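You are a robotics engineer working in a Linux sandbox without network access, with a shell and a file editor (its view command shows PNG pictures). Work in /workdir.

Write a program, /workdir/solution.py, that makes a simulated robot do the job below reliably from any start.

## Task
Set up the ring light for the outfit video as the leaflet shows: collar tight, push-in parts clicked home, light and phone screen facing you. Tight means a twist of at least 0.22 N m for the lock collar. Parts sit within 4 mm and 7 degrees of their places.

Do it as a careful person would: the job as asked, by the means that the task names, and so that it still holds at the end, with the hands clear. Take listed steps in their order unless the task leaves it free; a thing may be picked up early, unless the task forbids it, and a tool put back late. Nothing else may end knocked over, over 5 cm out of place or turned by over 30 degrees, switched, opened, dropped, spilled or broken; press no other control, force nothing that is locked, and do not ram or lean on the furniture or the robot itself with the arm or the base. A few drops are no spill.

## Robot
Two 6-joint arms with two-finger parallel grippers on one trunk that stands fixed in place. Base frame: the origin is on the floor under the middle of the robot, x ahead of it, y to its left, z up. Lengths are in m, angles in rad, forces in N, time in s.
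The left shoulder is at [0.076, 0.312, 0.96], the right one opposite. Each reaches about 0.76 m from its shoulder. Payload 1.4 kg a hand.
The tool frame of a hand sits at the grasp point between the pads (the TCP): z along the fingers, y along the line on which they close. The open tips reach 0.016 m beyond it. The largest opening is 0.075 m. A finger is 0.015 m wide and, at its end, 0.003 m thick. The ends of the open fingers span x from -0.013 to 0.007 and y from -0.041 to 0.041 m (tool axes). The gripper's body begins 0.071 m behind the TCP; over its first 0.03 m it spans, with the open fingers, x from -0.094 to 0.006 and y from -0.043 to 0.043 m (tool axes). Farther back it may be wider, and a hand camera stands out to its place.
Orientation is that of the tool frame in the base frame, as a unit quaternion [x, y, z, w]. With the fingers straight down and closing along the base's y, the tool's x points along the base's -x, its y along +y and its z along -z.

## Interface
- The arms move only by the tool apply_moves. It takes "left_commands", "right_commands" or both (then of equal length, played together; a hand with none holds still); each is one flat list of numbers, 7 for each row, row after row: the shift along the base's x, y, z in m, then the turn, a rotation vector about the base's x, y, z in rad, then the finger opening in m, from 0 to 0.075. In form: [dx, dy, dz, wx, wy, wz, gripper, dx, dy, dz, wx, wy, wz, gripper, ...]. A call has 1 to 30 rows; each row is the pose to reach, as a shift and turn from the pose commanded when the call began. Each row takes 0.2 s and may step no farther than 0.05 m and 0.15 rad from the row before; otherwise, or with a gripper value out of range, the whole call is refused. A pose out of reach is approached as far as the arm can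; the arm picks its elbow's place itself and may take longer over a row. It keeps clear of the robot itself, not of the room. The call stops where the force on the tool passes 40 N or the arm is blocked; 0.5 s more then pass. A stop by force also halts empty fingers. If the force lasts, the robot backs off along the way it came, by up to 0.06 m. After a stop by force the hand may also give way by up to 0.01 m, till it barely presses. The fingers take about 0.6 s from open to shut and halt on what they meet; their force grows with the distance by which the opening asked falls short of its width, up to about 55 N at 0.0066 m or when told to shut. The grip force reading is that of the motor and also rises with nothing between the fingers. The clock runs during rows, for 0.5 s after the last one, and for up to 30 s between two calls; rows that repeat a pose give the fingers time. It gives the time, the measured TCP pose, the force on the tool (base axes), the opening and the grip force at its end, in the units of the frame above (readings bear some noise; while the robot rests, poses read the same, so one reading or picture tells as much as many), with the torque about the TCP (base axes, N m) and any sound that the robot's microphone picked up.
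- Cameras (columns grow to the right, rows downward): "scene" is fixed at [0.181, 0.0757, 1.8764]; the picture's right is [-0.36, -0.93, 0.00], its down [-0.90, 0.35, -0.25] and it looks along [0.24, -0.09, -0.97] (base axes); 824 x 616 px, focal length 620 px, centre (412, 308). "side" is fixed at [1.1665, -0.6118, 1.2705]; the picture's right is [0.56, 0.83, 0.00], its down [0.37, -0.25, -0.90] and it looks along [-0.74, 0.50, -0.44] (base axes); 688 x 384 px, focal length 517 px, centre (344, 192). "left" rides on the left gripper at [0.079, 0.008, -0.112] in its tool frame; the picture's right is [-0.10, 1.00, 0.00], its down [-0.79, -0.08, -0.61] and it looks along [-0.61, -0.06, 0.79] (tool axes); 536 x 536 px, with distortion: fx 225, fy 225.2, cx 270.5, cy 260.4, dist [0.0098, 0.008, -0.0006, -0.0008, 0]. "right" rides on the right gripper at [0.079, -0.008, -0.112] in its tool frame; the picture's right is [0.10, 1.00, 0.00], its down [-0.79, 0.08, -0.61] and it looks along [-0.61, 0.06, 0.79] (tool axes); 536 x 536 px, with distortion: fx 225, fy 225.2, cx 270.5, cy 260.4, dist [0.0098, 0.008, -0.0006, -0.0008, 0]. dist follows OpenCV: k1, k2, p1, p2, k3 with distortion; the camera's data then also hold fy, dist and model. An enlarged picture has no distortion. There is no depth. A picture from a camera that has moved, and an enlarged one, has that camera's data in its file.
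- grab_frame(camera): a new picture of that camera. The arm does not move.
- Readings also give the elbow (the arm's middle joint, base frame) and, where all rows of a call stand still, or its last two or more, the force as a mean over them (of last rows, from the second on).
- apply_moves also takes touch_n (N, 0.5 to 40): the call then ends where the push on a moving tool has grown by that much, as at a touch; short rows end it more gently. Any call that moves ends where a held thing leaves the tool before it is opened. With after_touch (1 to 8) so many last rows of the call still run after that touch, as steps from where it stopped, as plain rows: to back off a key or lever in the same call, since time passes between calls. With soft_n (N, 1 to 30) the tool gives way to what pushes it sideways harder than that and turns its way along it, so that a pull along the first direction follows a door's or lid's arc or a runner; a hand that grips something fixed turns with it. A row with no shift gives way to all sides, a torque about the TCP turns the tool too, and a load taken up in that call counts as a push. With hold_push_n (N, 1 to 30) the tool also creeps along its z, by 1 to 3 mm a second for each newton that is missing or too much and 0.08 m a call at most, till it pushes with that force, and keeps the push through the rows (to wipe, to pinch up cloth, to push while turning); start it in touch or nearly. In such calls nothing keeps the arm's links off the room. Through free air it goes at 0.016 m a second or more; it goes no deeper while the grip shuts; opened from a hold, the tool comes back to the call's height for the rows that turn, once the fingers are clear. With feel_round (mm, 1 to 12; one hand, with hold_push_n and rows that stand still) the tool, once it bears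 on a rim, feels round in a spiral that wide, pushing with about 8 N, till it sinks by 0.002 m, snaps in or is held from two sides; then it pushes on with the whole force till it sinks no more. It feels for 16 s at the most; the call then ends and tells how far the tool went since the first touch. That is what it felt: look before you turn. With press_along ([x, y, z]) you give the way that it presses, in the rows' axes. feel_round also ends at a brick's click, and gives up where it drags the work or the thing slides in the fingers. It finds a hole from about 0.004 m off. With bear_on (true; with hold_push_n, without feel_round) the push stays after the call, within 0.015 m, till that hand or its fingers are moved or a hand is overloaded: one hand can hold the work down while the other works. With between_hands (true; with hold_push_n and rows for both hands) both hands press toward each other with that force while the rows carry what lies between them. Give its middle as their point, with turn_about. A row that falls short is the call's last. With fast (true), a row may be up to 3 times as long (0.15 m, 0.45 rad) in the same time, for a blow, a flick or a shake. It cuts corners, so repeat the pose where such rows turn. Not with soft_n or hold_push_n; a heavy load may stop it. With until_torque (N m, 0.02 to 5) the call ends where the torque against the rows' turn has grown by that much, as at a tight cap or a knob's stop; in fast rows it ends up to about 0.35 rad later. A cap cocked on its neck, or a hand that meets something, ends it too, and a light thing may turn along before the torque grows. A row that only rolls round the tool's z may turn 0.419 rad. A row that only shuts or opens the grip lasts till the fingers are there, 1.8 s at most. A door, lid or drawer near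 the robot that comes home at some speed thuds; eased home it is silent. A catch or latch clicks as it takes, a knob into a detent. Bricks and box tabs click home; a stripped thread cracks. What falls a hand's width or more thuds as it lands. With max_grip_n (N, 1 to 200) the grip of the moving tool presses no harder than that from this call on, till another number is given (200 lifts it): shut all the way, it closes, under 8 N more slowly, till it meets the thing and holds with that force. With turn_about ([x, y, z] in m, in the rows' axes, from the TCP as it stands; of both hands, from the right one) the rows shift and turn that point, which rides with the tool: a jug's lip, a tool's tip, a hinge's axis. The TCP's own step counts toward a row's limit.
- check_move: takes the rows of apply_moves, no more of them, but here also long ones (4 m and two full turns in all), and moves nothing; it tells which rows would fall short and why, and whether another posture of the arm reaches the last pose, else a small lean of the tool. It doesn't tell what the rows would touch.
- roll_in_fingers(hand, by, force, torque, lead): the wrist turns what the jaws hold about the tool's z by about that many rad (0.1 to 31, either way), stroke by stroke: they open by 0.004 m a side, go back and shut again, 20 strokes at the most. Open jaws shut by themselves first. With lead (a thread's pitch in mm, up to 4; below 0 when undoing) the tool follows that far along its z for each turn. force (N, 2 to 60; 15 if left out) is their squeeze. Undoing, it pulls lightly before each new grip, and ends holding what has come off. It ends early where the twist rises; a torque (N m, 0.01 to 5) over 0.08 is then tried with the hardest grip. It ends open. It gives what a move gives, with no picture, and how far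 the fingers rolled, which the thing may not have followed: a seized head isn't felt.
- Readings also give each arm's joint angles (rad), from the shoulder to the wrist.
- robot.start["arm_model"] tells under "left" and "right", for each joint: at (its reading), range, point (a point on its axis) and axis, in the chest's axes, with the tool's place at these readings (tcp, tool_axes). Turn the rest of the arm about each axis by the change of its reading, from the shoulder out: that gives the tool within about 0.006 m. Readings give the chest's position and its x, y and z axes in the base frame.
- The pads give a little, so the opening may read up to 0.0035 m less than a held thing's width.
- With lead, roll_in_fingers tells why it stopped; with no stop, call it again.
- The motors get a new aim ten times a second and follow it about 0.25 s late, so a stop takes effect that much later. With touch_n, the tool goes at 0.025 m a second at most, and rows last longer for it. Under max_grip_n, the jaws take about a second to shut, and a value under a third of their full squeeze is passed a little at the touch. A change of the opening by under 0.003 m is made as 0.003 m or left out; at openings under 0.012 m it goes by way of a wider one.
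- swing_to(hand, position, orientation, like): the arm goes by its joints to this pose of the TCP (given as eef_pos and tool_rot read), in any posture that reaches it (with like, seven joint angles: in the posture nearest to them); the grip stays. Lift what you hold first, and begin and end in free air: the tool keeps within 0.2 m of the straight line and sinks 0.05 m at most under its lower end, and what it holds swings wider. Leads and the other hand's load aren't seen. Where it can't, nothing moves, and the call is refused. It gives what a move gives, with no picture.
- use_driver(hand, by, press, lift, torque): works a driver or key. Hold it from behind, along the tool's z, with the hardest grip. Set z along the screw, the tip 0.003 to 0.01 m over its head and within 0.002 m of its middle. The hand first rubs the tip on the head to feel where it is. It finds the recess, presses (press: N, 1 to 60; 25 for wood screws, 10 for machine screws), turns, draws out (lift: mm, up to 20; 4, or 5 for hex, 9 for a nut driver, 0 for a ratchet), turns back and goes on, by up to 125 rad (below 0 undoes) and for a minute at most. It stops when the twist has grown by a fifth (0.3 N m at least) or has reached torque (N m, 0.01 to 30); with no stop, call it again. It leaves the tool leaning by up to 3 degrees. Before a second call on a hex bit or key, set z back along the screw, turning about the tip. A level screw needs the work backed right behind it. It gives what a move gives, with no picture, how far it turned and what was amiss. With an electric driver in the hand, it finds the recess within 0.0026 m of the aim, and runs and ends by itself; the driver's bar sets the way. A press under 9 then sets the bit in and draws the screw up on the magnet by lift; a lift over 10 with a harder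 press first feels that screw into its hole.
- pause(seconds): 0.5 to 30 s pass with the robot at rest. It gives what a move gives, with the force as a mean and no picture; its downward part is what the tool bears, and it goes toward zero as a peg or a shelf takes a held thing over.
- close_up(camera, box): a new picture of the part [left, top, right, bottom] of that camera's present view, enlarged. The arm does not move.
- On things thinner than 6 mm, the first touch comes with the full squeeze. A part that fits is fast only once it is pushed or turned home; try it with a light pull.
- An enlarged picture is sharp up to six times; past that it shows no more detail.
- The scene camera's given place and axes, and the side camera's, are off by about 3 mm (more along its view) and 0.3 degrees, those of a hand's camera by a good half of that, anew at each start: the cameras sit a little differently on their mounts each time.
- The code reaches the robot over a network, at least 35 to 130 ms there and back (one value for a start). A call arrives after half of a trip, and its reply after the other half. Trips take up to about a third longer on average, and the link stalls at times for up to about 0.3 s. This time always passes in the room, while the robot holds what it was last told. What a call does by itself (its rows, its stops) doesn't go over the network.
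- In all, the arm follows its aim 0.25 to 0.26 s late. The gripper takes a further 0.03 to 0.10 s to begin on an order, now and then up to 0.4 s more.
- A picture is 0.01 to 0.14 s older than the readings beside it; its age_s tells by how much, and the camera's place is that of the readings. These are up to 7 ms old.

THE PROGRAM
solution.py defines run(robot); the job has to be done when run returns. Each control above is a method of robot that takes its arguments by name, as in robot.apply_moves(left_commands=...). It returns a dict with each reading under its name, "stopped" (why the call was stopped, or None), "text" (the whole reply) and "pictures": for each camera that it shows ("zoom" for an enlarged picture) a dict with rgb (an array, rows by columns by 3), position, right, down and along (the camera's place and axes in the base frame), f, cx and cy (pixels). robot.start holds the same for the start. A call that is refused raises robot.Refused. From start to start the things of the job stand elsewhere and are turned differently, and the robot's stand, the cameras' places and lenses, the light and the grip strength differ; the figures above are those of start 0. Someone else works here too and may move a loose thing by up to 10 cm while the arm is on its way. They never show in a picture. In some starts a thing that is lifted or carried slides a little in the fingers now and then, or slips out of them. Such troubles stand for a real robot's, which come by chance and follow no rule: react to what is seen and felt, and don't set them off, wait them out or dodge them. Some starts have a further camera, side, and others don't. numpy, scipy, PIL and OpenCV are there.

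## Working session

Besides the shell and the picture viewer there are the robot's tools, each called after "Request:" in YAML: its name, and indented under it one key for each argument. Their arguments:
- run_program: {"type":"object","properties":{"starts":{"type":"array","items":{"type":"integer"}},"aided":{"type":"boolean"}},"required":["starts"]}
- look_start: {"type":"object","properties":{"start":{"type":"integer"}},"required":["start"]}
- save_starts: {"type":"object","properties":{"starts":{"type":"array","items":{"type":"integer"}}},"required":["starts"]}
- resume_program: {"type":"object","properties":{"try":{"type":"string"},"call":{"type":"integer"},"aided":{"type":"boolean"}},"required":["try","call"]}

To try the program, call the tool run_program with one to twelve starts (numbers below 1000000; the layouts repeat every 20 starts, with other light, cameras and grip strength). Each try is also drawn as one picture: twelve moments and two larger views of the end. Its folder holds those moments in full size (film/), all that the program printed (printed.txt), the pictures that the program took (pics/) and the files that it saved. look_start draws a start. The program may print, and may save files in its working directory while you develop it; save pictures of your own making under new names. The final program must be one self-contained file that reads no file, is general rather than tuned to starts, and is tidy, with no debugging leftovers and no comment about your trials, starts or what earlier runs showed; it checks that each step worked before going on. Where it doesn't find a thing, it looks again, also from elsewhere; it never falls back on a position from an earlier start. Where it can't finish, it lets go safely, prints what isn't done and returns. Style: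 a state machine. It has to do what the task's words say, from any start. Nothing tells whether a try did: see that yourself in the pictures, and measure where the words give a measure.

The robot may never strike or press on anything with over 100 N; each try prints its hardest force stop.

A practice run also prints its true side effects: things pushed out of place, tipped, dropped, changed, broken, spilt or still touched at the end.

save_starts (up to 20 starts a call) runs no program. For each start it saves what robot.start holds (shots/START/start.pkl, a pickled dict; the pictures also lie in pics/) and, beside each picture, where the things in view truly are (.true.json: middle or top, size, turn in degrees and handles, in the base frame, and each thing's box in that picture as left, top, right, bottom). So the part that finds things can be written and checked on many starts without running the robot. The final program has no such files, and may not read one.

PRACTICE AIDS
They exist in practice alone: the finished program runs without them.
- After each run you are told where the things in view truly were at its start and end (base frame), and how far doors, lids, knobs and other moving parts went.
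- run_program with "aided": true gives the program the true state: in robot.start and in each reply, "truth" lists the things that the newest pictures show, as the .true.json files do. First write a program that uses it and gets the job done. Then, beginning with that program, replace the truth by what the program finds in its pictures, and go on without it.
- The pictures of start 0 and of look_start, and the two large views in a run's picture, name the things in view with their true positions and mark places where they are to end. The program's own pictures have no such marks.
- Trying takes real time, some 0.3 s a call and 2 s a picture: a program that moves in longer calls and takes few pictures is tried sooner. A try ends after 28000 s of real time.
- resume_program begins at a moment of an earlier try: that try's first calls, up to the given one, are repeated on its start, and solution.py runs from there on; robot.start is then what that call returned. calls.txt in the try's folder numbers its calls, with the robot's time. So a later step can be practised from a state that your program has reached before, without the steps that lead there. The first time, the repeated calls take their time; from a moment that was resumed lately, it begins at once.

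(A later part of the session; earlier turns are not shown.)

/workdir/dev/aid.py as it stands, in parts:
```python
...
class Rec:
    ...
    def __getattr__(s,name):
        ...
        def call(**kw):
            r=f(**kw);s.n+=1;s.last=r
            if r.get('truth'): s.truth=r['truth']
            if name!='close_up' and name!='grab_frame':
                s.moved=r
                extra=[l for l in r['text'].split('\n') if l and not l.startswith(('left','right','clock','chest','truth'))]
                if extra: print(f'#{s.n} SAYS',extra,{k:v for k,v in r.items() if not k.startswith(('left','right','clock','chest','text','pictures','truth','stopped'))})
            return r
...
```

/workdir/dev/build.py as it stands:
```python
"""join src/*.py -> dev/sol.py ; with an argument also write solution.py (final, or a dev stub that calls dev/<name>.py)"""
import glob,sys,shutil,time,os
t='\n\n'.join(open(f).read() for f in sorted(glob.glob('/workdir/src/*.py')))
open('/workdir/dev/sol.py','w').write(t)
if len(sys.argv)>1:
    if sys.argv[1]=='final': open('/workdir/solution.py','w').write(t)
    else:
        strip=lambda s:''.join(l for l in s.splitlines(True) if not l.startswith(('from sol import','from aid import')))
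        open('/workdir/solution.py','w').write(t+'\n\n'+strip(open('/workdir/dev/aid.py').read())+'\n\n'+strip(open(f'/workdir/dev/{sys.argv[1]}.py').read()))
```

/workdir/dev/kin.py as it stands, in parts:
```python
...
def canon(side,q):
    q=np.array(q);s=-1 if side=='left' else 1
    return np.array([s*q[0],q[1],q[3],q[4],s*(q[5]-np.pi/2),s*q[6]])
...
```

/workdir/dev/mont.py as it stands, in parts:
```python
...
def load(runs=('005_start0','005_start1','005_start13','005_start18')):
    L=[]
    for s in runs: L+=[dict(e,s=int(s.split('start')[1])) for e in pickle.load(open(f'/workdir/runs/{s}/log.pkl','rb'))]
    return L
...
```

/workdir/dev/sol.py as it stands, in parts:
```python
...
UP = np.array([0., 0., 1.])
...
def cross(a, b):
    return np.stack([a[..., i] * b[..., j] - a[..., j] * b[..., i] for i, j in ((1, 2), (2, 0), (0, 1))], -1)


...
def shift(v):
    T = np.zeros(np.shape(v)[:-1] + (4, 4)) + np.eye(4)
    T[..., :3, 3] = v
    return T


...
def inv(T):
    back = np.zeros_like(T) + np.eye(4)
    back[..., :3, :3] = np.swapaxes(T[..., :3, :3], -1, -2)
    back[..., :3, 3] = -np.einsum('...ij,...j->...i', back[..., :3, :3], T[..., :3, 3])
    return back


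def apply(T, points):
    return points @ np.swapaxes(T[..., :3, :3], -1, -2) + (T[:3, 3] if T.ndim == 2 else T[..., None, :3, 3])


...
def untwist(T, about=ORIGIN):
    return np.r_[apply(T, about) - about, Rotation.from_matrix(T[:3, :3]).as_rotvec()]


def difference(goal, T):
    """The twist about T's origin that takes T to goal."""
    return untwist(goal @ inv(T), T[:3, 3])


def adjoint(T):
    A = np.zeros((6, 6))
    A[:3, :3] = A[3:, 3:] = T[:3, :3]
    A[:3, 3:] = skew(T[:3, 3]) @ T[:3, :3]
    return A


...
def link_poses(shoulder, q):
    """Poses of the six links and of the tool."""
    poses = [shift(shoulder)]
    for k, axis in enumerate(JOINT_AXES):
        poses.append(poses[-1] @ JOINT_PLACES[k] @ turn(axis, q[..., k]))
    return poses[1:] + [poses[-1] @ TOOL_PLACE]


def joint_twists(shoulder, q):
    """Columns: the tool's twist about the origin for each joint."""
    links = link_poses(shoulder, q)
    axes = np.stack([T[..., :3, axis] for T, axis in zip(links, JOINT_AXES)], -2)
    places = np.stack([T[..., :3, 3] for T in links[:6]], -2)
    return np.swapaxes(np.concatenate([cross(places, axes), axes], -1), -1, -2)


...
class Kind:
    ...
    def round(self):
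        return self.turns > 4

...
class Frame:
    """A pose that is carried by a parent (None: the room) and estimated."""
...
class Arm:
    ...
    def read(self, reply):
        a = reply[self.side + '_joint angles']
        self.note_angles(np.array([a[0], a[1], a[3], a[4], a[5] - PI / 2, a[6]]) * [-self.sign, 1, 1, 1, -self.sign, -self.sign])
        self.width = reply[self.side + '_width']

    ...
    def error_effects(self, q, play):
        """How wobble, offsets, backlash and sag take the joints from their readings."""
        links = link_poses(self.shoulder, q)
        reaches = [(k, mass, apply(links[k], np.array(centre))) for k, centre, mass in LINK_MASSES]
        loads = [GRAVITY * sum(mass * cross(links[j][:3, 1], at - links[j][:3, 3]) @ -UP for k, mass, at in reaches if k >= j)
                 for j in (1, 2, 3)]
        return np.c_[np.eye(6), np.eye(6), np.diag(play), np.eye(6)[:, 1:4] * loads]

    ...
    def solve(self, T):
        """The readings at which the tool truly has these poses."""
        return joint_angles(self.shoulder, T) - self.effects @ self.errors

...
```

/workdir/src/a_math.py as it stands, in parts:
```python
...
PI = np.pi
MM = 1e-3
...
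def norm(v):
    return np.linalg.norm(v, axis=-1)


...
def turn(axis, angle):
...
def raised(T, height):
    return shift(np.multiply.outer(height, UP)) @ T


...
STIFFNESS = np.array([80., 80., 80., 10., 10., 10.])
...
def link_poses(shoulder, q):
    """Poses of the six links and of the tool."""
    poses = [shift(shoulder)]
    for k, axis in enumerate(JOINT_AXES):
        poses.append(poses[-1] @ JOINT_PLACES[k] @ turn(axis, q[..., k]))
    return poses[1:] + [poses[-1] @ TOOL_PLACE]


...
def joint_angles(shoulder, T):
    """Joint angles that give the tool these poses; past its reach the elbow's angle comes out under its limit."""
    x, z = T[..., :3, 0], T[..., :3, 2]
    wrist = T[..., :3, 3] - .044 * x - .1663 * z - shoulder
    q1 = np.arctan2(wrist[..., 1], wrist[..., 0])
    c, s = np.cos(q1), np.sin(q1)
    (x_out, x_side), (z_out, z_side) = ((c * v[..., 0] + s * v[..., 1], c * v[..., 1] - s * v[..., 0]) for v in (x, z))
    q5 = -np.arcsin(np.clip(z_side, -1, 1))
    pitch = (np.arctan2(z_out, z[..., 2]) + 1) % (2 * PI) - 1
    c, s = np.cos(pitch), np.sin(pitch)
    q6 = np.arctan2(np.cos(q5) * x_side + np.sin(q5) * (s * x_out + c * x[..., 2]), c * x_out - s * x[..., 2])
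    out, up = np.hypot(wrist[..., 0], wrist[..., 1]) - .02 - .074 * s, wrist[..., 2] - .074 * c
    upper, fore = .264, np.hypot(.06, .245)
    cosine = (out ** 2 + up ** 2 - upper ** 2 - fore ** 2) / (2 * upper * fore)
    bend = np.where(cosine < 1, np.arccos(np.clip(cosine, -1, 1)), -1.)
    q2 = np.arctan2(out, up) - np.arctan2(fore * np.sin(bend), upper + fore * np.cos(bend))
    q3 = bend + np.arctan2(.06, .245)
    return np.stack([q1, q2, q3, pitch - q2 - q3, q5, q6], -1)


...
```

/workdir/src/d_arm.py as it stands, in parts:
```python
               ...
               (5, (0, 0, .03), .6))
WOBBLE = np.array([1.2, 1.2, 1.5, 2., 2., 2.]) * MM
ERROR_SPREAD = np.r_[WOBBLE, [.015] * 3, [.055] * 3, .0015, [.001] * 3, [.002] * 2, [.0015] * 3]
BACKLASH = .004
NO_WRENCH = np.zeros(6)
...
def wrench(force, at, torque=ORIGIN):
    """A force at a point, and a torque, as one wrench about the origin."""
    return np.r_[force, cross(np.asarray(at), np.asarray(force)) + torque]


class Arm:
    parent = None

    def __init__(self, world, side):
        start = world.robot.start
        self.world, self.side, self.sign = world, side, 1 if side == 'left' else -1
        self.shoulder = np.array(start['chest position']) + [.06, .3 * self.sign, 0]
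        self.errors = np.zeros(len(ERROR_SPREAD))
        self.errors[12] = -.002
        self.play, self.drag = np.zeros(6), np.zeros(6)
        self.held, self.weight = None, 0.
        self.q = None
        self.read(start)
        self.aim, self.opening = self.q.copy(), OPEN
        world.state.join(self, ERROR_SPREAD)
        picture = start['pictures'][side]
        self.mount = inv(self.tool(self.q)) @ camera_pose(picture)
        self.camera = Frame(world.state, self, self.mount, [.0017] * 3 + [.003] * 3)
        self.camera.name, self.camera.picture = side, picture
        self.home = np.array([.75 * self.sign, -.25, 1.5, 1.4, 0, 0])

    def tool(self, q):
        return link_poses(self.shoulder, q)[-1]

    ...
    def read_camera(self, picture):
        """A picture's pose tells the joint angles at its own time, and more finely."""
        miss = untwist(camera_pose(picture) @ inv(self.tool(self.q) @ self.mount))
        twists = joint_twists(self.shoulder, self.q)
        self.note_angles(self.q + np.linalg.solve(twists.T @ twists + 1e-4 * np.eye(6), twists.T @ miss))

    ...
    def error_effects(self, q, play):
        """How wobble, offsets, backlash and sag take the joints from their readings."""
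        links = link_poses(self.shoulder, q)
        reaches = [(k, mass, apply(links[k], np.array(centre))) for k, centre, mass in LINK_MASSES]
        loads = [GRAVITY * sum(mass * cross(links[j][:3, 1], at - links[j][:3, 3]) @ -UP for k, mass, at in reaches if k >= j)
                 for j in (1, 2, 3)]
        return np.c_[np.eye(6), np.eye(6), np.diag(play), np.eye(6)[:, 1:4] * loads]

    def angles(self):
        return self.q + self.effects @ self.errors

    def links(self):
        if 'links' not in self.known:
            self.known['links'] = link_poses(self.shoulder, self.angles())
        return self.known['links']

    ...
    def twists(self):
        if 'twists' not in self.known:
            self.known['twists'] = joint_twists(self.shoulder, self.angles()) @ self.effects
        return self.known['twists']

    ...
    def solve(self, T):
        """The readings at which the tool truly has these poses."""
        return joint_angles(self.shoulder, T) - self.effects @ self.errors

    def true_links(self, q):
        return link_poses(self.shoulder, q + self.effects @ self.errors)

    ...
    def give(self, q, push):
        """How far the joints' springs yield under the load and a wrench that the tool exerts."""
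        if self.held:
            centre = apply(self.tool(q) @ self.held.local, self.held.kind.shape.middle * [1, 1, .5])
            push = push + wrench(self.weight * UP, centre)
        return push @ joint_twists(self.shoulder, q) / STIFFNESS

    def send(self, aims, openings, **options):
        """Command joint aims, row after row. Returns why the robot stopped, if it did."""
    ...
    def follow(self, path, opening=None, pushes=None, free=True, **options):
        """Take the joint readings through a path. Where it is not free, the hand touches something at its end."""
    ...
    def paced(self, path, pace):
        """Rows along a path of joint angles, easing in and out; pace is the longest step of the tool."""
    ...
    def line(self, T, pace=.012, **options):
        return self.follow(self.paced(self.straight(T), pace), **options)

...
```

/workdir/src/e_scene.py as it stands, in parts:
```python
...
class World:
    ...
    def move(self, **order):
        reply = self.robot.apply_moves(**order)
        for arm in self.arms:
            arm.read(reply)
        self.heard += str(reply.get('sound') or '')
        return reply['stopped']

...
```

View /workdir/v/a.jpg

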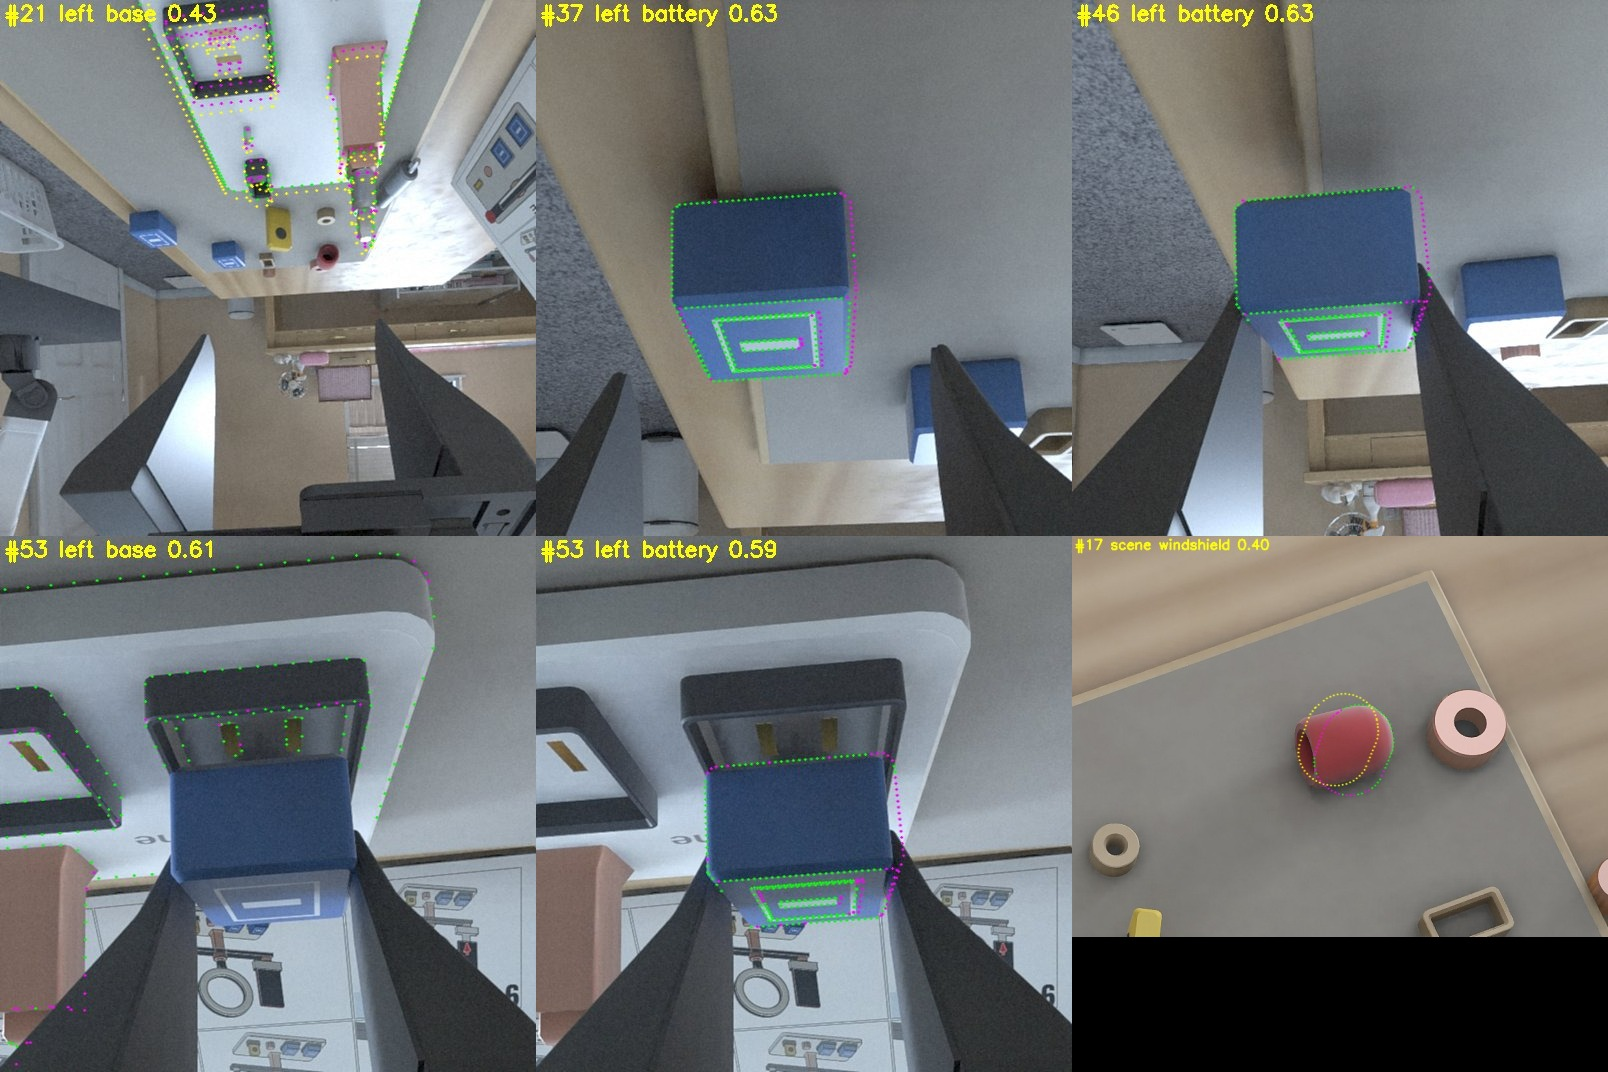

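```bash
cd /workdir/dev; cat > t4.py <<'E'
from sol import *
import pickle,kin
from scipy.optimize import minimize
np.set_printoptions(precision=2,suppress=True,linewidth=190)
D=pickle.load(open('armdata.pkl','rb'))
class A: pass
sets=[]
for s in (0,6,15):
  for h in ('left','right'):
    d=[o for o in D if o['s']==s and o['h']==h and o['q']>.55 and o['name']=='base']
    sh=np.array([.06,.3 if h=='left' else -.3,.96]);a=A();a.shoulder=sh;R=[];G={}
    base=np.array(pickle.load(open(f'/workdir/shots/{s}/start.pkl','rb'))['chest position'])
    # nonlinear first fit of offsets, then linear model around it
    from scipy.optimize import least_squares
    M=np.mean([inv(kin.fk(h,o['j']))@o['cam'] for o in d],0)
    def res(x): return np.concatenate([difference(o['D']@o['cam'],kin.fk(h,o['j']+x)@inv(kin.fk(h,o['j']))@o['cam'])*[1,1,1,.3,.3,.3] for o in d])
    x0=least_squares(res,np.zeros(6)).x
    for o in d:
        q=o['j'];C=kin.fk(h,q+x0)@inv(kin.fk(h,q))@o['cam'];about=C[:3,3]+C[:3,2]*.25;Ad=adjoint(shift(-about));J=Ad@joint_twists(sh,q+x0);L=link_poses(sh,q+x0)
        r=untwist(o['D']@o['cam']@inv(C),about)+J@x0;play=np.sign(o['qc']-o['q0']);E=Arm.error_effects(a,q,play);R.append(r)
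        B=dict(off123=J[:,:3],off456=J[:,3:],play1=J[:,:1]*play[0],play234=(J*play)[:,1:4],play56=(J*play)[:,4:],flex23=(J@E[:,18:])[:,:2],flex4=(J@E[:,18:])[:,2:],
          mount_t=(Ad@adjoint(C))[:,:3],mount_r=(Ad@adjoint(C))[:,3:],base_t=Ad[:,:3],base_r=(Ad@adjoint(shift([.5,0,.75])))[:,3:],
          sin123=np.c_[J[:,:3]*np.sin(q[:3]),J[:,:3]*np.cos(q[:3])],sin456=np.c_[J[:,3:]*np.sin(q[3:]),J[:,3:]*np.cos(q[3:])],
          link_t=np.hstack([(Ad@adjoint(T))[:,:3] for T in L[:5]]),link_r=np.hstack([(Ad@adjoint(T))[:,3:] for T in L[:5]]),tool_t=(Ad@adjoint(L[-1]))[:,:3]*0,
          flex56=J[:,4:]*[-(cross(L[j][:3,ax],apply(L[5],np.array([0,0,.05]))-L[j][:3,3]+(L[5][:3,0]*.02 if j==5 else 0))@UP)*7 for j,ax in((4,0),(5,2))],
          w123=J[:,:3],w456=J[:,3:],n_t=np.eye(6)[:,:3],n_r=np.eye(6)[:,3:])
        for k,v in B.items(): G.setdefault(k,[]).append(v)
    from scipy.linalg import block_diag
    K={k:(lambda X:X@X.T)(block_diag(*v) if k[0] in 'wn' else np.vstack(v)) for k,v in G.items()}
    sets.append((np.concatenate(R),K,G));print(s,h,len(d),x0*1e3)
names=list(sets[0][1])
def nll(l):
    t=0;g=np.zeros(len(l))
    for r,K,_ in sets:
        C=sum(np.exp(2*v)*K[k] for k,v in zip(names,l))+1e-10*np.eye(len(r));Ci=np.linalg.inv(C);a=Ci@r;t+=r@a+np.linalg.slogdet(C)[1]
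        W=Ci-np.outer(a,a);g+=[2*np.exp(2*v)*(W*K[k]).sum() for k,v in zip(names,l)]
    return t/2,g/2
l0=np.log([.015 if k=='off123' else .05 if k=='off456' else .001 for k in names])
o=minimize(nll,l0,jac=True,method='L-BFGS-B',bounds=[(-11,0)]*len(l0));print(o.fun,{k:round(np.exp(v)*1e3,2) for k,v in zip(names,o.x)})
for r,K,G in sets:
    C=sum(np.exp(2*v)*K[k] for k,v in zip(names,o.x))+1e-10*np.eye(len(r));a=np.linalg.solve(C,r)
    print({k:(np.exp(2*v)*np.vstack(G[k]).T@a*1e3).round(1).tolist() for k,v in zip(names,o.x) if k in('play1','play234','play56','flex23','flex4','flex56','mount_t','mount_r')})
E
OMP_NUM_THREADS=1 python t4.py
```

```text
0 left 19 [ -4.44  78.12 -90.27  92.41 -69.24 -56.9 ]
0 right 22 [ 12.38 -16.26  40.13 -32.67  13.93 -10.45]
6 left 21 [-19.38 -30.83  66.52 -84.96  -3.19  -5.4 ]
6 right 20 [ -16.49   90.73 -115.4   124.71   -7.87   17.52]
15 left 22 [  3.11  -8.42  25.67 -22.3    3.74  -6.43]
15 right 22 [-13.17  17.06 -13.38  13.15 -13.36  19.31]
-4194.005203737728 {'off123': np.float64(0.04), 'off456': np.float64(41.32), 'play1': np.float64(2.08), 'play234': np.float64(0.79), 'play56': np.float64(1.2), 'flex23': np.float64(2.02), 'flex4': np.float64(10.63), 'mount_t': np.float64(0.91), 'mount_r': np.float64(3.07), 'base_t': np.float64(9.87), 'base_r': np.float64(11.48), 'sin123': np.float64(7.07), 'sin456': np.float64(1.93), 'link_t': np.float64(2.64), 'link_r': np.float64(1.82), 'tool_t': np.float64(1.0), 'flex56': np.float64(0.05), 'w123': np.float64(2.9), 'w456': np.float64(0.02), 'n_t': np.float64(0.67), 'n_r': np.float64(1.33)}
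{'play1': [-1.9], 'play234': [0.2, -0.2, 0.3], 'play56': [-1.8, -1.0], 'flex23': [1.8, 0.9], 'flex4': [8.6], 'mount_t': [-0.2, 0.7, 0.7], 'mount_r': [2.0, -1.1, -0.9], 'flex56': [-0.0, -0.0]}
{'play1': [-2.6], 'play234': [0.0, 0.1, 0.0], 'play56': [-2.1, -0.7], 'flex23': [1.6, 1.0], 'flex4': [11.8], 'mount_t': [-0.3, 0.1, -0.4], 'mount_r': [4.1, 0.3, 0.6], 'flex56': [0.0, 0.0]}
{'play1': [-1.4], 'play234': [-0.7, 0.7, -1.0], 'play56': [-1.2, -0.4], 'flex23': [0.7, 0.3], 'flex4': [7.8], 'mount_t': [-0.0, -0.1, 0.3], 'mount_r': [-0.0, -0.6, -0.6], 'flex56': [0.0, -0.0]}
{'play1': [-1.9], 'play234': [0.3, -1.4, -0.0], 'play56': [-0.3, -0.6], 'flex23': [3.2, 0.4], 'flex4': [8.9], 'mount_t': [-0.3, 0.7, 0.4], 'mount_r': [4.9, -1.5, -0.5], 'flex56': [-0.0, -0.0]}
{'play1': [-1.6], 'play234': [-0.3, 0.0, -0.2], 'play56': [-1.4, -0.6], 'flex23': [1.7, 0.9], 'flex4': [8.8], 'mount_t': [1.2, 0.1, 0.1], 'mount_r': [0.2, -0.9, -3.0], 'flex56': [-0.0, -0.0]}
{'play1': [-2.1], 'play234': [-0.3, -0.0, -0.5], 'play56': [-1.0, -0.8], 'flex23': [1.0, 1.6], 'flex4': [9.3], 'mount_t': [-0.3, 0.9, 0.8], 'mount_r': [5.4, -1.4, -0.5], 'flex56': [0.0, 0.0]}
```

```bash
cd /workdir/dev; python - <<'E'
s=open('t4.py').read()
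s=s.replace("x0=least_squares(res,np.zeros(6)).x","x0=least_squares(lambda x:np.r_[res(x)/.004,x/[.005,.005,.005,.1,.1,.1]],np.zeros(6),loss='soft_l1').x;print('  res',np.abs(res(x0)).reshape(-1,6).mean(0)*1e3,res(x0).reshape(-1,6).mean(0)*1e3)")
s=s.replace("'mount_t','mount_r')","'mount_t','base_t','base_r','off123','off456')").replace("'play234','play56','flex23','flex4','flex56',","'flex23','flex4',").replace("round(np.exp(v)*1e3,2)","round(float(np.exp(v))*1e3,2)")
s=s.replace("print({k:(np.exp","print({k:np.round((np.exp").replace("@a*1e3).round(1).tolist()","@a*1e3),1).tolist()")
open('t4.py','w').write(s)
E
OMP_NUM_THREADS=1 python t4.py; OMP_NUM_THREADS=1 python t3.py | grep -A3 -E "^[0-9]+ (left|right)" | cut -c1-220
```

```text
  res [3.71 3.1  1.68 0.85 1.74 0.39] [ 3.71 -2.02  0.93  0.59  1.39 -0.1 ]
0 left 19 [ -4.08  62.01 -62.34  76.71 -68.87 -56.1 ]
  res [2.75 1.58 1.09 0.85 1.83 0.78] [-2.75 -0.39 -0.7   0.27 -1.61 -0.25]
0 right 22 [ 11.44  -5.28  20.92 -20.79  13.23 -10.48]
  res [2.19 1.69 1.69 1.63 1.67 0.53] [-2.19  1.56 -0.81 -1.09 -1.24  0.05]
6 left 21 [-18.67 -15.54  38.04 -66.9   -2.78  -5.4 ]
  res [7.19 2.98 3.24 1.01 3.   0.66] [ 7.11  0.06  0.48 -0.06  0.93 -0.04]
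6 right 20 [-13.09  72.51 -88.15 114.07  -6.54  20.28]
  res [1.15 1.35 1.09 0.68 0.85 0.76] [-0.95  1.32 -0.64 -0.64 -0.73  0.05]
15 left 22 [  2.89  -1.93  13.68 -14.67   3.78  -6.66]
  res [1.68 1.12 0.73 0.7  1.17 0.48] [ 1.68  0.4   0.48 -0.36  0.84 -0.32]
15 right 22 [-12.07  10.44  -2.78   7.03 -12.59  19.94]
-4195.14203019964 {'off123': 0.02, 'off456': 41.35, 'play1': 2.08, 'play234': 0.79, 'play56': 1.2, 'flex23': 2.04, 'flex4': 10.66, 'mount_t': 0.91, 'mount_r': 3.07, 'base_t': 9.91, 'base_r': 11.49, 'sin123': 7.16, 'sin456': 1.94, 'link_t': 2.63, 'link_r': 1.82, 'tool_t': 1.0, 'flex56': 0.07, 'w123': 2.9, 'w456': 0.02, 'n_t': 0.66, 'n_r': 1.33}
{'off123': [-0.0, 0.0, 0.0], 'off456': [63.0, -71.6, -64.1], 'play1': [-1.9], 'flex23': [1.8, 0.9], 'flex4': [8.7], 'mount_t': [-0.2, 0.7, 0.7], 'base_t': [15.3, -5.0, 4.5], 'base_r': [-4.0, -7.1, -7.4]}
{'off123': [0.0, 0.0, 0.0], 'off456': [-21.9, 2.8, -17.8], 'play1': [-2.6], 'flex23': [1.7, 1.0], 'flex4': [11.8], 'mount_t': [-0.3, 0.1, -0.4], 'base_t': [2.0, 7.6, 11.3], 'base_r': [3.4, -20.0, -1.2]}
{'off123': [0.0, -0.0, -0.0], 'off456': [-66.4, 17.8, 3.1], 'play1': [-1.4], 'flex23': [0.7, 0.3], 'flex4': [7.8], 'mount_t': [-0.0, -0.1, 0.3], 'base_t': [-3.2, 0.2, 8.3], 'base_r': [1.5, -14.3, 2.2]}
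{'off123': [-0.0, 0.0, 0.0], 'off456': [95.4, -9.2, 28.5], 'play1': [-1.9], 'flex23': [3.2, 0.3], 'flex4': [9.0], 'mount_t': [-0.3, 0.7, 0.4], 'base_t': [25.9, -0.0, 6.9], 'base_r': [3.1, -19.4, -2.2]}
{'off123': [-0.0, 0.0, 0.0], 'off456': [-12.2, 5.7, -14.6], 'play1': [-1.6], 'flex23': [1.7, 0.9], 'flex4': [8.8], 'mount_t': [1.2, 0.1, 0.1], 'base_t': [4.9, 0.9, 11.8], 'base_r': [-7.5, -23.6, -2.6]}
{'off123': [-0.0, -0.0, 0.0], 'off456': [4.6, -11.6, 23.5], 'play1': [-2.1], 'flex23': [1.0, 1.6], 'flex4': [9.3], 'mount_t': [-0.3, 0.9, 0.8], 'base_t': [3.3, -3.0, 6.2], 'base_r': [5.3, -10.4, -4.7]}
0 left
    0 rms mm [1.5 1.3 5.9] 0.1deg [3.1 7.2 7.3] tool [  2.   -2.3  13.9 -17.  -10.9 -84.8] off [0. 0. 0. 0. 0. 0.] flex [0. 0. 0. 0. 0. 0.]
    1 rms mm [0.7 1.  1. ] 0.1deg [1.3 2.2 1.2] tool [ -1.4  -1.9   2.7  -0.7  -1.3 -56.1] off [ -4.   12.5  -7.8  67.1 -68.4  -2.3] flex [0. 0. 0. 0. 0. 0.]
    2 rms mm [0.7 1.  1. ] 0.1deg [1.3 2.  1.2] tool [ -1.3  -2.    3.1   0.6  -2.5 -55.6] off [ -3.6  13.1 -12.1  67.7 -69.   -2.3] flex [0.  0.1 0.1 4.8 0.9 0. ]
--
0 right
    0 rms mm [1.  1.1 1.3] 0.1deg [1.3 1.7 1.7] tool [  0.4   0.1  -3.8   5.1   1.  -16.7] off [0. 0. 0. 0. 0. 0.] flex [0. 0. 0. 0. 0. 0.]
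    1 rms mm [0.8 1.1 0.7] 0.1deg [0.8 1.8 2.1] tool [  1.9   0.4  -1.4   4.9   0.7 -16.9] off [  5.1   3.1  16.  -26.9   5.7  -0.6] flex [0. 0. 0. 0. 0. 0.]
    2 rms mm [0.9 1.1 0.6] 0.1deg [0.9 1.8 1.9] tool [  2.3   0.4  -1.2   4.8  -0.7 -17.7] off [  3.7  -9.5  20.5 -26.3   4.9  -0.6] flex [-0.   0.8 -0.1  0.4  4.7  0. ]
6 left
    0 rms mm [1.4 1.4 2.8] 0.1deg [3.5 4.9 1.4] tool [ 0.8 -0.2  1.1 14.6 -9.1  6.9] off [0. 0. 0. 0. 0. 0.] flex [0. 0. 0. 0. 0. 0.]
    1 rms mm [1.2 1.2 2.1] 0.1deg [2.6 2.5 1.3] tool [-0.6  0.4  4.1  4.1  2.7  2.5] off [ -0.8  22.   -5.5 -56.4  13.5   0.2] flex [0. 0. 0. 0. 0. 0.]
    2 rms mm [1.2 1.2 2.1] 0.1deg [2.6 2.5 1.3] tool [0.4 0.4 4.7 3.7 2.  2.3] off [ -1.1   4.3  -5.3 -56.5  13.3   0.2] flex [0.  1.  0.8 2.3 2.5 0. ]
6 right
    0 rms mm [3.6 2.1 6.2] 0.1deg [10.5  7.6  2.2] tool [  6.7  -2.2  18.1   0.7 -24.    4.8] off [0. 0. 0. 0. 0. 0.] flex [0. 0. 0. 0. 0. 0.]
    1 rms mm [2.2 1.3 2.7] 0.1deg [1.8 5.2 1.7] tool [ 0.8 -0.  -0.3  3.3 -2.2 22.8] off [-14.8   7.8   7.3  84.8  -9.1   0.9] flex [0. 0. 0. 0. 0. 0.]
    2 rms mm [2.2 1.3 2.6] 0.1deg [2.  5.  1.8] tool [ 0.5  0.2 -0.5  2.1 -2.7 22.6] off [-13.1  -6.   10.4  87.6  -6.5   0.9] flex [ -0.    0.7  -1.9   9.  -16.6   0. ]
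15 left
    0 rms mm [0.9 0.8 1.1] 0.1deg [1.  1.2 1.5] tool [ -0.1   2.3  -1.2   5.9  -5.5 -10.5] off [0. 0. 0. 0. 0. 0.] flex [0. 0. 0. 0. 0. 0.]
    1 rms mm [0.8 0.9 0.5] 0.1deg [0.9 1.  1.3] tool [-0.7  2.6 -0.7  7.4 -3.8 -7.1] off [  8.1  15.7   3.4 -17.4   4.1   0.2] flex [0. 0. 0. 0. 0. 0.]
    2 rms mm [0.8 0.8 0.6] 0.1deg [0.9 1.  1.4] tool [-0.2  2.7 -0.3  7.  -4.1 -7.5] off [  7.4   7.1   7.8 -17.1   3.9   0.2] flex [ 0.   0.5 -0.6  3.1 -0.3  0. ]
15 right
    0 rms mm [0.9 1.  0.8] 0.1deg [2.3 2.1 1.8] tool [-1.3 -0.1 -2.   1.3  2.1 21.3] off [0. 0. 0. 0. 0. 0.] flex [0. 0. 0. 0. 0. 0.]
    1 rms mm [0.8 0.9 0.4] 0.1deg [1.2 2.1 1.4] tool [-1.2 -0.2 -2.2  1.1  2.1 20.6] off [-10.6   6.2  12.1  -5.6 -11.5   0.8] flex [0. 0. 0. 0. 0. 0.]
    2 rms mm [0.8 0.9 0.4] 0.1deg [1.1 1.9 1.4] tool [-0.9 -0.2 -1.9  1.2  2.3 20.8] off [-10.5  -2.3   3.8  -4.  -11.3   0.8] flex [-0.   0.7  1.8  1.1 -0.6  0. ]
```

```bash
cd /workdir/dev; cat > t4.py <<'E'
from sol import *
import pickle,kin
from scipy.optimize import minimize,least_squares
from scipy.linalg import block_diag
np.set_printoptions(precision=1,suppress=True,linewidth=190)
D=pickle.load(open('armdata.pkl','rb'))
class A: pass
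sets=[]
for s in (0,6,15):
  for h in ('left','right'):
    d=[o for o in D if o['s']==s and o['h']==h and o['q']>.55 and o['name']=='base']
    sh=np.array([.06,.3 if h=='left' else -.3,.96]);a=A();a.shoulder=sh;R=[];G={}
    def cam(o,x): return shift(x[6:])@kin.fk(h,o['j']+x[:6])@inv(kin.fk(h,o['j']))@o['cam']
    def res(x): return np.concatenate([difference(o['D']@o['cam'],cam(o,x))*[1,1,1,.3,.3,.3] for o in d])
    x0=least_squares(lambda x:np.r_[res(x)/.001,x/[.01,.01,.01,.1,.1,.1,.02,.02,.02]],np.zeros(9),loss='soft_l1').x
    for o in d:
        q=o['j'];C=cam(o,x0);about=C[:3,3]+C[:3,2]*.25;Ad=adjoint(shift(-about));J=Ad@joint_twists(sh+x0[6:],q+x0[:6]);L=link_poses(sh+x0[6:],q+x0[:6])
        r=untwist(o['D']@o['cam']@inv(C),about)+J@x0[:6]+Ad[:,:3]@x0[6:];play=np.sign(o['qc']-o['q0']);E=Arm.error_effects(a,q,play);R.append(r)
        B=dict(off123=J[:,:3],off456=J[:,3:],play1=J[:,:1]*play[0],play234=(J*play)[:,1:4],play56=(J*play)[:,4:],flex23=(J@E[:,18:])[:,:2],flex4=(J@E[:,18:])[:,2:],
          mount_t=(Ad@adjoint(C))[:,:3],mount_r=(Ad@adjoint(C))[:,3:],base_t=Ad[:,:3],base_r=(Ad@adjoint(shift(sh)))[:,3:],
          sin123=np.c_[J[:,:3]*np.sin(q[:3]),J[:,:3]*np.cos(q[:3])],sin456=np.c_[J[:,3:]*np.sin(q[3:]),J[:,3:]*np.cos(q[3:])],
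          link_t=np.hstack([(Ad@adjoint(T))[:,:3] for T in L[:5]]),link_r=np.hstack([(Ad@adjoint(T))[:,3:] for T in L[:5]]),
          flex56=J[:,4:]*[-(cross(L[j][:3,ax],apply(L[5],np.array([0,0,.05]))-L[j][:3,3]+(L[5][:3,0]*.02 if j==5 else 0))@UP)*7 for j,ax in((4,0),(5,2))],
          w123=J[:,:3],w456=J[:,3:],n_t=np.eye(6)[:,:3],n_r=np.eye(6)[:,3:])
        for k,v in B.items(): G.setdefault(k,[]).append(v)
    K={k:(lambda X:X@X.T)(block_diag(*v) if k[0] in 'wn' else np.vstack(v)) for k,v in G.items()}
    qs=np.array([o['j'] for o in d]);q0=canon=kin.canon(h,pickle.load(open(f'/workdir/shots/{s}/start.pkl','rb'))[h+'_joint angles'])
    sets.append((np.concatenate(R),K,G));print(s,h,len(d),x0*1e3,'tcp err at start',(x0[6:]+kin.fk(h,q0+x0[:6])[:3,3]-kin.fk(h,q0)[:3,3])*1e3,'mean',np.mean([x0[6:]+kin.fk(h,q+x0[:6])[:3,3]-kin.fk(h,q)[:3,3] for q in qs],0)*1e3)
for drop in ((),('sin123','sin456','link_t','link_r','flex56'),('sin123','sin456','link_t','link_r','flex56','base_r'),('sin123','sin456','link_t','link_r','flex56','base_r','flex23','flex4')):
    names=[k for k in sets[0][1] if k not in drop]
    def nll(l):
        t=0;g=np.zeros(len(l))
        for r,K,_ in sets:
            C=sum(np.exp(2*v)*K[k] for k,v in zip(names,l))+1e-10*np.eye(len(r));Ci=np.linalg.inv(C);a=Ci@r;t+=r@a+np.linalg.slogdet(C)[1]
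            W=Ci-np.outer(a,a);g+=[2*np.exp(2*v)*(W*K[k]).sum() for k,v in zip(names,l)]
        return t/2,g/2
    l0=np.log([.015 if k=='off123' else .05 if k=='off456' else .002 for k in names])
    o=minimize(nll,l0,jac=True,method='L-BFGS-B',bounds=[(-11,0)]*len(l0));print(round(o.fun,1),{k:round(float(np.exp(v))*1e3,1) for k,v in zip(names,o.x)})
    if len(drop)==5:
      for r,K,G in sets:
        C=sum(np.exp(2*v)*K[k] for k,v in zip(names,o.x))+1e-10*np.eye(len(r));a=np.linalg.solve(C,r)
        print('   ',{k:np.round(np.exp(2*v)*np.vstack(G[k]).T@a*1e3,1).tolist() for k,v in zip(names,o.x) if k in('flex23','flex4','base_t','base_r','off123','off456')})
E
OMP_NUM_THREADS=1 python t4.py
```

```text
0 left 19 [-11.8   7.7  -2.6  75.8 -72.2 -63.1  16.2  -5.   -5.7] tcp err at start [ -2.1 -11.8  -2.2] mean [  3.6   6.3 -14. ]
0 right 22 [ -0.9   5.   10.1 -24.6   8.3 -22.6  -8.1   2.8   0.7] tcp err at start [-5.7 -1.5 -3.3] mean [-4.1  2.1 -3.1]
6 left 21 [ -6.3  -5.6  14.3 -58.5   5.1   4.5  -8.5  -0.9  -2.6] tcp err at start [ -3.4 -10.   -5.7] mean [ -5.  -10.4   2.2]
6 right 20 [-5.5 10.1  3.9 91.6 -5.  28.2 21.6  0.7 -0.9] tcp err at start [ 4.  16.8 -1.3] mean [  1.2  -5.6 -10.1]
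15 left 22 [ -4.7  10.1   5.8 -21.    0.1 -13.1  -1.1   5.8   2.1] tcp err at start [ 1.   2.2 -2.7] mean [-0.5  1.6 -2.7]
15 right 22 [-12.5   4.6  14.5  -2.3 -12.7  19.9   3.    1.2   2.6] tcp err at start [ 2.1 -0.1 -1.5] mean [ 1.8 -2.4 -3.4]
-4204.9 {'off123': 0.0, 'off456': 41.2, 'play1': 2.2, 'play234': 0.8, 'play56': 1.2, 'flex23': 2.4, 'flex4': 10.9, 'mount_t': 0.8, 'mount_r': 3.3, 'base_t': 7.3, 'base_r': 12.9, 'sin123': 7.8, 'sin456': 2.1, 'link_t': 2.8, 'link_r': 1.9, 'flex56': 0.0, 'w123': 2.9, 'w456': 0.0, 'n_t': 0.6, 'n_r': 1.3}
-4179.9 {'off123': 4.0, 'off456': 42.4, 'play1': 1.7, 'play234': 1.0, 'play56': 1.2, 'flex23': 1.7, 'flex4': 7.8, 'mount_t': 1.6, 'mount_r': 3.7, 'base_t': 8.2, 'base_r': 11.8, 'w123': 3.0, 'w456': 0.0, 'n_t': 0.7, 'n_r': 1.6}
    {'off123': [-1.1, 1.3, -0.7], 'off456': [75.8, -70.3, -64.1], 'flex23': [1.7, -0.7], 'flex4': [1.9], 'base_t': [14.6, -3.9, -6.3], 'base_r': [-1.9, -9.6, -10.3]}
    {'off123': [-0.2, 1.0, 2.7], 'off456': [-19.2, 4.0, -20.8], 'flex23': [1.4, 1.9], 'flex4': [2.7], 'base_t': [-5.2, 4.3, -5.0], 'base_r': [7.8, -23.6, -1.7]}
    {'off123': [0.2, 1.2, -0.4], 'off456': [-67.1, 18.7, 3.4], 'flex23': [0.4, 0.8], 'flex4': [14.3], 'base_t': [-14.2, -0.6, -0.4], 'base_r': [6.3, -11.0, 2.2]}
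    {'off123': [-0.7, -0.0, 0.9], 'off456': [99.6, -8.0, 27.1], 'flex23': [2.4, -0.7], 'flex4': [2.0], 'base_t': [22.8, 2.0, -8.1], 'base_r': [3.5, -20.8, -6.3]}
    {'off123': [0.0, 2.7, 1.0], 'off456': [-13.4, 6.8, -12.5], 'flex23': [1.9, 0.6], 'flex4': [7.6], 'base_t': [-1.5, 1.7, -2.8], 'base_r': [-7.3, -21.5, 0.3]}
    {'off123': [-1.1, -0.3, 2.9], 'off456': [0.5, -11.1, 20.2], 'flex23': [1.3, 2.0], 'flex4': [2.9], 'base_t': [3.1, 1.6, -2.3], 'base_r': [7.8, -9.7, -9.6]}
-4148.1 {'off123': 7.1, 'off456': 42.1, 'play1': 1.5, 'play234': 0.9, 'play56': 0.6, 'flex23': 1.0, 'flex4': 5.7, 'mount_t': 1.2, 'mount_r': 2.3, 'base_t': 7.4, 'w123': 3.0, 'w456': 0.0, 'n_t': 0.6, 'n_r': 2.3}
-4143.3 {'off123': 9.3, 'off456': 41.1, 'play1': 1.5, 'play234': 1.0, 'play56': 0.6, 'mount_t': 1.2, 'mount_r': 2.3, 'base_t': 7.4, 'w123': 3.1, 'w456': 0.0, 'n_t': 0.6, 'n_r': 2.4}
```

```bash
cd /workdir; python - <<'E'
import re
def sub(p,*pairs):
    s=open(p).read()
    for a,b in pairs:
        assert a in s,(p,a); s=s.replace(a,b)
    open(p,'w').write(s)
sub('src/a_math.py',("poses = [shift(shoulder)]","poses = [shoulder]"),
("""    x, z = T[..., :3, 0], T[..., :3, 2]
    wrist = T[..., :3, 3] - .044 * x - .1663 * z - shoulder
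""","""    x, z, wrist = (v @ shoulder[:3, :3] for v in (T[..., :3, 0], T[..., :3, 2], T[..., :3, 3] - shoulder[:3, 3]))
    wrist = wrist - .044 * x - .1663 * z
"""))
sub('src/d_arm.py',("""WOBBLE = np.array([1.2, 1.2, 1.5, 2., 2., 2.]) * MM
ERROR_SPREAD = np.r_[WOBBLE, [.015] * 3, [.055] * 3, .0015, [.001] * 3, [.002] * 2, [.0015] * 3]
""","""WOBBLE = np.array([2.5, 3., 3., 3., 3., 3.]) * MM
USUAL_ERRORS = np.r_[np.zeros(12), -2, 0, 0, 0, -1, -.7, 1.5, .7, 5] * MM
ERROR_SPREAD = np.r_[WOBBLE, [.008] * 3, [.05] * 3, [.001] * 6, .0015, .0015, .005]
"""),("""class Arm:
    parent = None

""","class Arm:\n"),("""        self.errors = np.zeros(len(ERROR_SPREAD))
        self.errors[12] = -.002
""","""        self.parent = Frame(world.state, None, shift(self.shoulder), [.01] * 3 + [.008] * 3)
        self.errors = USUAL_ERRORS.copy()
"""),("link_poses(self.shoulder, q)[-1]","link_poses(shift(self.shoulder), q)[-1]"),("joint_twists(self.shoulder, self.q)","joint_twists(shift(self.shoulder), self.q)"),
("links = link_poses(self.shoulder, q)","links = link_poses(np.eye(4), q)"),("link_poses(self.shoulder, self.angles())","self.true_links(self.q)"),
("joint_twists(self.shoulder, self.angles())","joint_twists(self.parent.local, self.angles())"),("joint_angles(self.shoulder, T)","joint_angles(self.parent.local, T)"),
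("link_poses(self.shoulder, q + self.effects","link_poses(self.parent.local, q + self.effects"),
("""        if self.held:
            centre = apply(self.tool(q) @ self.held.local""","""        true = q + self.effects @ self.errors
        if self.held:
            centre = apply(self.true_links(q)[-1] @ self.held.local"""),("push @ joint_twists(self.shoulder, q) / STIFFNESS","push @ joint_twists(self.parent.local, true) / STIFFNESS"))
sub('src/e_scene.py',("reply.get('sound')","reply.get('heard')"))
sub('dev/aid.py',("('left','right','clock','chest','truth'))]","('left','right','clock','chest','truth','stops so far'))]"),(",{k:v for k,v in r.items() if not k.startswith(('left','right','clock','chest','text','pictures','truth','stopped'))})",")"))
E
cat > dev/x2.py <<'E'
def run(robot):
    w=World(Rec(robot));arm=w.right
    for a in w.arms: a.follow(a.paced(np.linspace(a.q,a.home,12),.036))
    P=np.array([.40,-.06,.729]);DOWN=turn(1,PI)
    def st(tag):
        d=difference(arm.tool(arm.aim),arm.tool(arm.q));r=w.robot.moved
        print(tag,'lag mm %.0f rad %.2f'%(norm(d[:3])*1e3,norm(d[3:])),'F',r['right_ft_force'],'pos',np.array(r['right_eef_pos'])*1e3,'t',r['clock'])
    for tilt in (0,.7):
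        R=turn(2,.6)@turn(1,-tilt)@DOWN;T=shift(P)@R@shift(-.016*UP)
        for mode in ('ff','hold','ff+hold'):
            arm.follow(arm.paced(np.linspace(arm.q,arm.solve(raised(T,.04)),12),.036),0.);arm.line(raised(T,-.012),.006,free=False);q=arm.q.copy();st((tilt,mode,'touch'))
            if mode=='ff':
                for f in (16,20,22,24,26,28,30,32):
                    s=arm.follow([q]*3,pushes=[wrench(-UP*x,P) for x in (f-2,f,f)],free=False);st(f)
                    if s: break
            if mode=='hold':
                for f in (15,30,30): arm.send([arm.aim]*12,[0.]*12,hold_push_n=f,press_along=[0,0,-1]);st(f)
            if mode=='ff+hold':
                for f in (15,22,26,30):
                    s=arm.follow([q]*6,pushes=[wrench(-UP*x,P) for x in (f-4,f-2,f,f,f,f)],free=False,hold_push_n=f,press_along=[0,0,-1]);st(f)
            for k in range(2):
                r=w.robot.apply_moves(right_commands=[0,0,.02,0,0,0,0,0,0,.04,0,0,0,0,0,0,.06,0,0,0,0]);arm.read(r);st('up')
                if r['right_eef_pos'][2]>.775: break
            if mode=='ff+hold': arm.follow([q]*3)
            arm.aim=arm.q.copy()
E
cd dev; python build.py x2
```

```text
(no output)
```

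Request:
run_program:
  starts: [0]

```text
start 0: the program ran to its end; ended at 98 s after 51 calls; force stops 0; side effects: none; picture: runs/009_start0/film.png
truly, at the start (base frame, m): light stand base middle [0.545, 0.0, 0.793], turned -90.0 degrees; shutter remote middle [0.517, -0.205, 0.755], turned 151.0 degrees; crossbar middle [0.411, 0.218, 0.749], turned -97.0 degrees; phone middle [0.485, 0.345, 0.8], turned -90.0 degrees; battery pack middle [0.351, -0.205, 0.742], turned -176.0 degrees; battery pack middle [0.424, -0.313, 0.742], turned 6.0 degrees; dimmer knob middle [0.473, -0.453, 0.729], turned 111.0 degrees; lock collar middle [0.576, -0.414, 0.737], turned 168.0 degrees; ring light middle [0.605, 0.3, 0.82], turned -90.0 degrees; phone cradle middle [0.486, 0.215, 0.768], turned -90.0 degrees; microphone middle [0.654, -0.147, 0.74], turned -107.0 degrees; microphone windshield middle [0.587, -0.35, 0.747], turned -20.0 degrees; floral shorts middle [0.459, 0.569, 0.754], its own corners (two of the hem, then the upper outer ends) [[0.449, 0.523, 0.721], [0.578, 0.532, 0.721], [0.578, 0.636, 0.725], [0.429, 0.662, 0.722]], the middle of its top edge [0.535, 0.589, 0.721], 18% lying open
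truly, at the end (base frame, m): light stand base middle [0.545, 0.0, 0.793], turned -90.0 degrees; shutter remote middle [0.517, -0.205, 0.755], turned 151.0 degrees; crossbar middle [0.411, 0.218, 0.749], turned -97.0 degrees; phone middle [0.485, 0.345, 0.8], turned -90.0 degrees; battery pack middle [0.351, -0.205, 0.742], turned -176.0 degrees; battery pack middle [0.424, -0.313, 0.742], turned 6.0 degrees; dimmer knob middle [0.473, -0.453, 0.729], turned 111.0 degrees; lock collar middle [0.576, -0.414, 0.737], turned 168.0 degrees; ring light middle [0.605, 0.3, 0.82], turned -90.0 degrees; phone cradle middle [0.486, 0.215, 0.768], turned -90.0 degrees; microphone middle [0.653, -0.147, 0.74], turned 163.0 degrees; microphone windshield middle [0.592, -0.35, 0.747], turned -2.0 degrees; beige felt board middle [0.505, 0.0, 0.731], turned -90.0 degrees; leaflet middle [0.805, 0.034, 0.853], turned -85.0 degrees; floral shorts middle [0.459, 0.569, 0.754], its own corners (two of the hem, then the upper outer ends) [[0.449, 0.523, 0.721], [0.578, 0.532, 0.721], [0.578, 0.636, 0.725], [0.429, 0.662, 0.722]], the middle of its top edge [0.535, 0.589, 0.721], 18% lying open
-59.1 745.5] t 28.7
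15 lag mm 13 rad 0.01 F [-5.5, -2.3, 14.7] pos [402.3 -59.  744.2] t 31.7
30 lag mm 10 rad 0.02 F [-6.1, -2.8, 28.1] pos [402.6 -58.8 742.8] t 34.6
30 lag mm 11 rad 0.02 F [-5.2, -3.5, 29.7] pos [402.6 -58.6 742.5] t 37.6
up lag mm 14 rad 0.01 F [4.6, 3.4, 7.5] pos [402.8 -59.2 745.7] t 38.8
up lag mm 46 rad 0.02 F [-0.2, 0.8, -2.5] pos [396.6 -63.9 777.3] t 40.0
(0, 'ff+hold', 'touch') lag mm 15 rad 0.03 F [-0.8, -1.4, 4.0] pos [404.6 -56.6 745.7] t 44.2
15 lag mm 47 rad 0.06 F [0.0, 1.1, 17.0] pos [404.  -56.7 744.2] t 46.0
22 lag mm 61 rad 0.07 F [-0.4, 0.5, 22.7] pos [403.7 -56.6 743.5] t 47.8
26 lag mm 59 rad 0.06 F [-2.3, -1.2, 25.8] pos [404.1 -56.9 743.2] t 49.6
30 lag mm 67 rad 0.06 F [-2.5, -1.5, 30.5] pos [403.2 -56.8 741.1] t 51.4
up lag mm 71 rad 0.09 F [3.9, 2.8, 7.6] pos [403.5 -57.3 745.6] t 52.5
up lag mm 98 rad 0.01 F [0.4, 0.0, -1.1] pos [380.6 -73.6 776.6] t 53.7
(0.7, 'ff', 'touch') lag mm 10 rad 0.03 F [-3.4, -0.4, 4.6] pos [400.5 -59.  742.4] t 60.8
16 lag mm 101 rad 0.32 F [-2.5, -1.7, 16.6] pos [397.9 -60.9 739. ] t 62.2
#34 SAYS ['stopped in row 3 (right hand): the arm was blocked (hand on something outside); the commanded pose is now the measured one']
20 lag mm 0 rad 0.00 F [1.0, 0.8, 0.1] pos [404.2 -54.8 745.8] t 63.9
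up lag mm 46 rad 0.07 F [0.2, -1.0, -3.2] pos [390.9 -64.4 789.4] t 65.1
(0.7, 'hold', 'touch') lag mm 17 rad 0.04 F [-0.2, -1.4, 5.5] pos [398.2 -60.3 742.2] t 69.2
15 lag mm 54 rad 0.23 F [-0.3, -0.5, 9.9] pos [432.8 -34.6 738.6] t 72.2
30 lag mm 64 rad 0.27 F [-11.3, -6.1, 31.8] pos [442.4 -30.2 735.5] t 75.2
30 lag mm 64 rad 0.27 F [-9.8, -6.1, 31.4] pos [442.8 -30.1 736. ] t 78.4
up lag mm 32 rad 0.12 F [0.2, 0.6, 1.9] pos [414.4 -50.8 741.5] t 79.5
up lag mm 49 rad 0.01 F [0.2, -0.5, -3.9] pos [389.7 -68.2 777.8] t 80.7
(0.7, 'ff+hold', 'touch') lag mm 11 rad 0.03 F [-3.5, -2.0, 4.2] pos [399.4 -60.3 742.4] t 84.9
15 lag mm 95 rad 0.30 F [-3.5, -2.1, 17.3] pos [396.6 -62.3 739.3] t 86.9
22 lag mm 124 rad 0.41 F [-3.3, -1.3, 22.1] pos [394.4 -63.9 737.4] t 88.7
26 lag mm 145 rad 0.48 F [-3.8, -1.1, 26.7] pos [391.4 -66.3 732.5] t 90.5
30 lag mm 168 rad 0.56 F [-4.6, -2.0, 31.2] pos [390.7 -66.6 731.7] t 92.3
#49 SAYS ['stopped in row 3 (right hand): the arm was blocked (hand on something outside); the commanded pose is now the measured one']
up lag mm 133 rad 0.37 F [0.7, 0.6, -0.2] pos [350.7 -94.8 746.3] t 94.0
up lag mm 158 rad 0.31 F [0.0, 0.7, -3.0] pos [ 336.6 -105.7  795.6] t 95.2
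```

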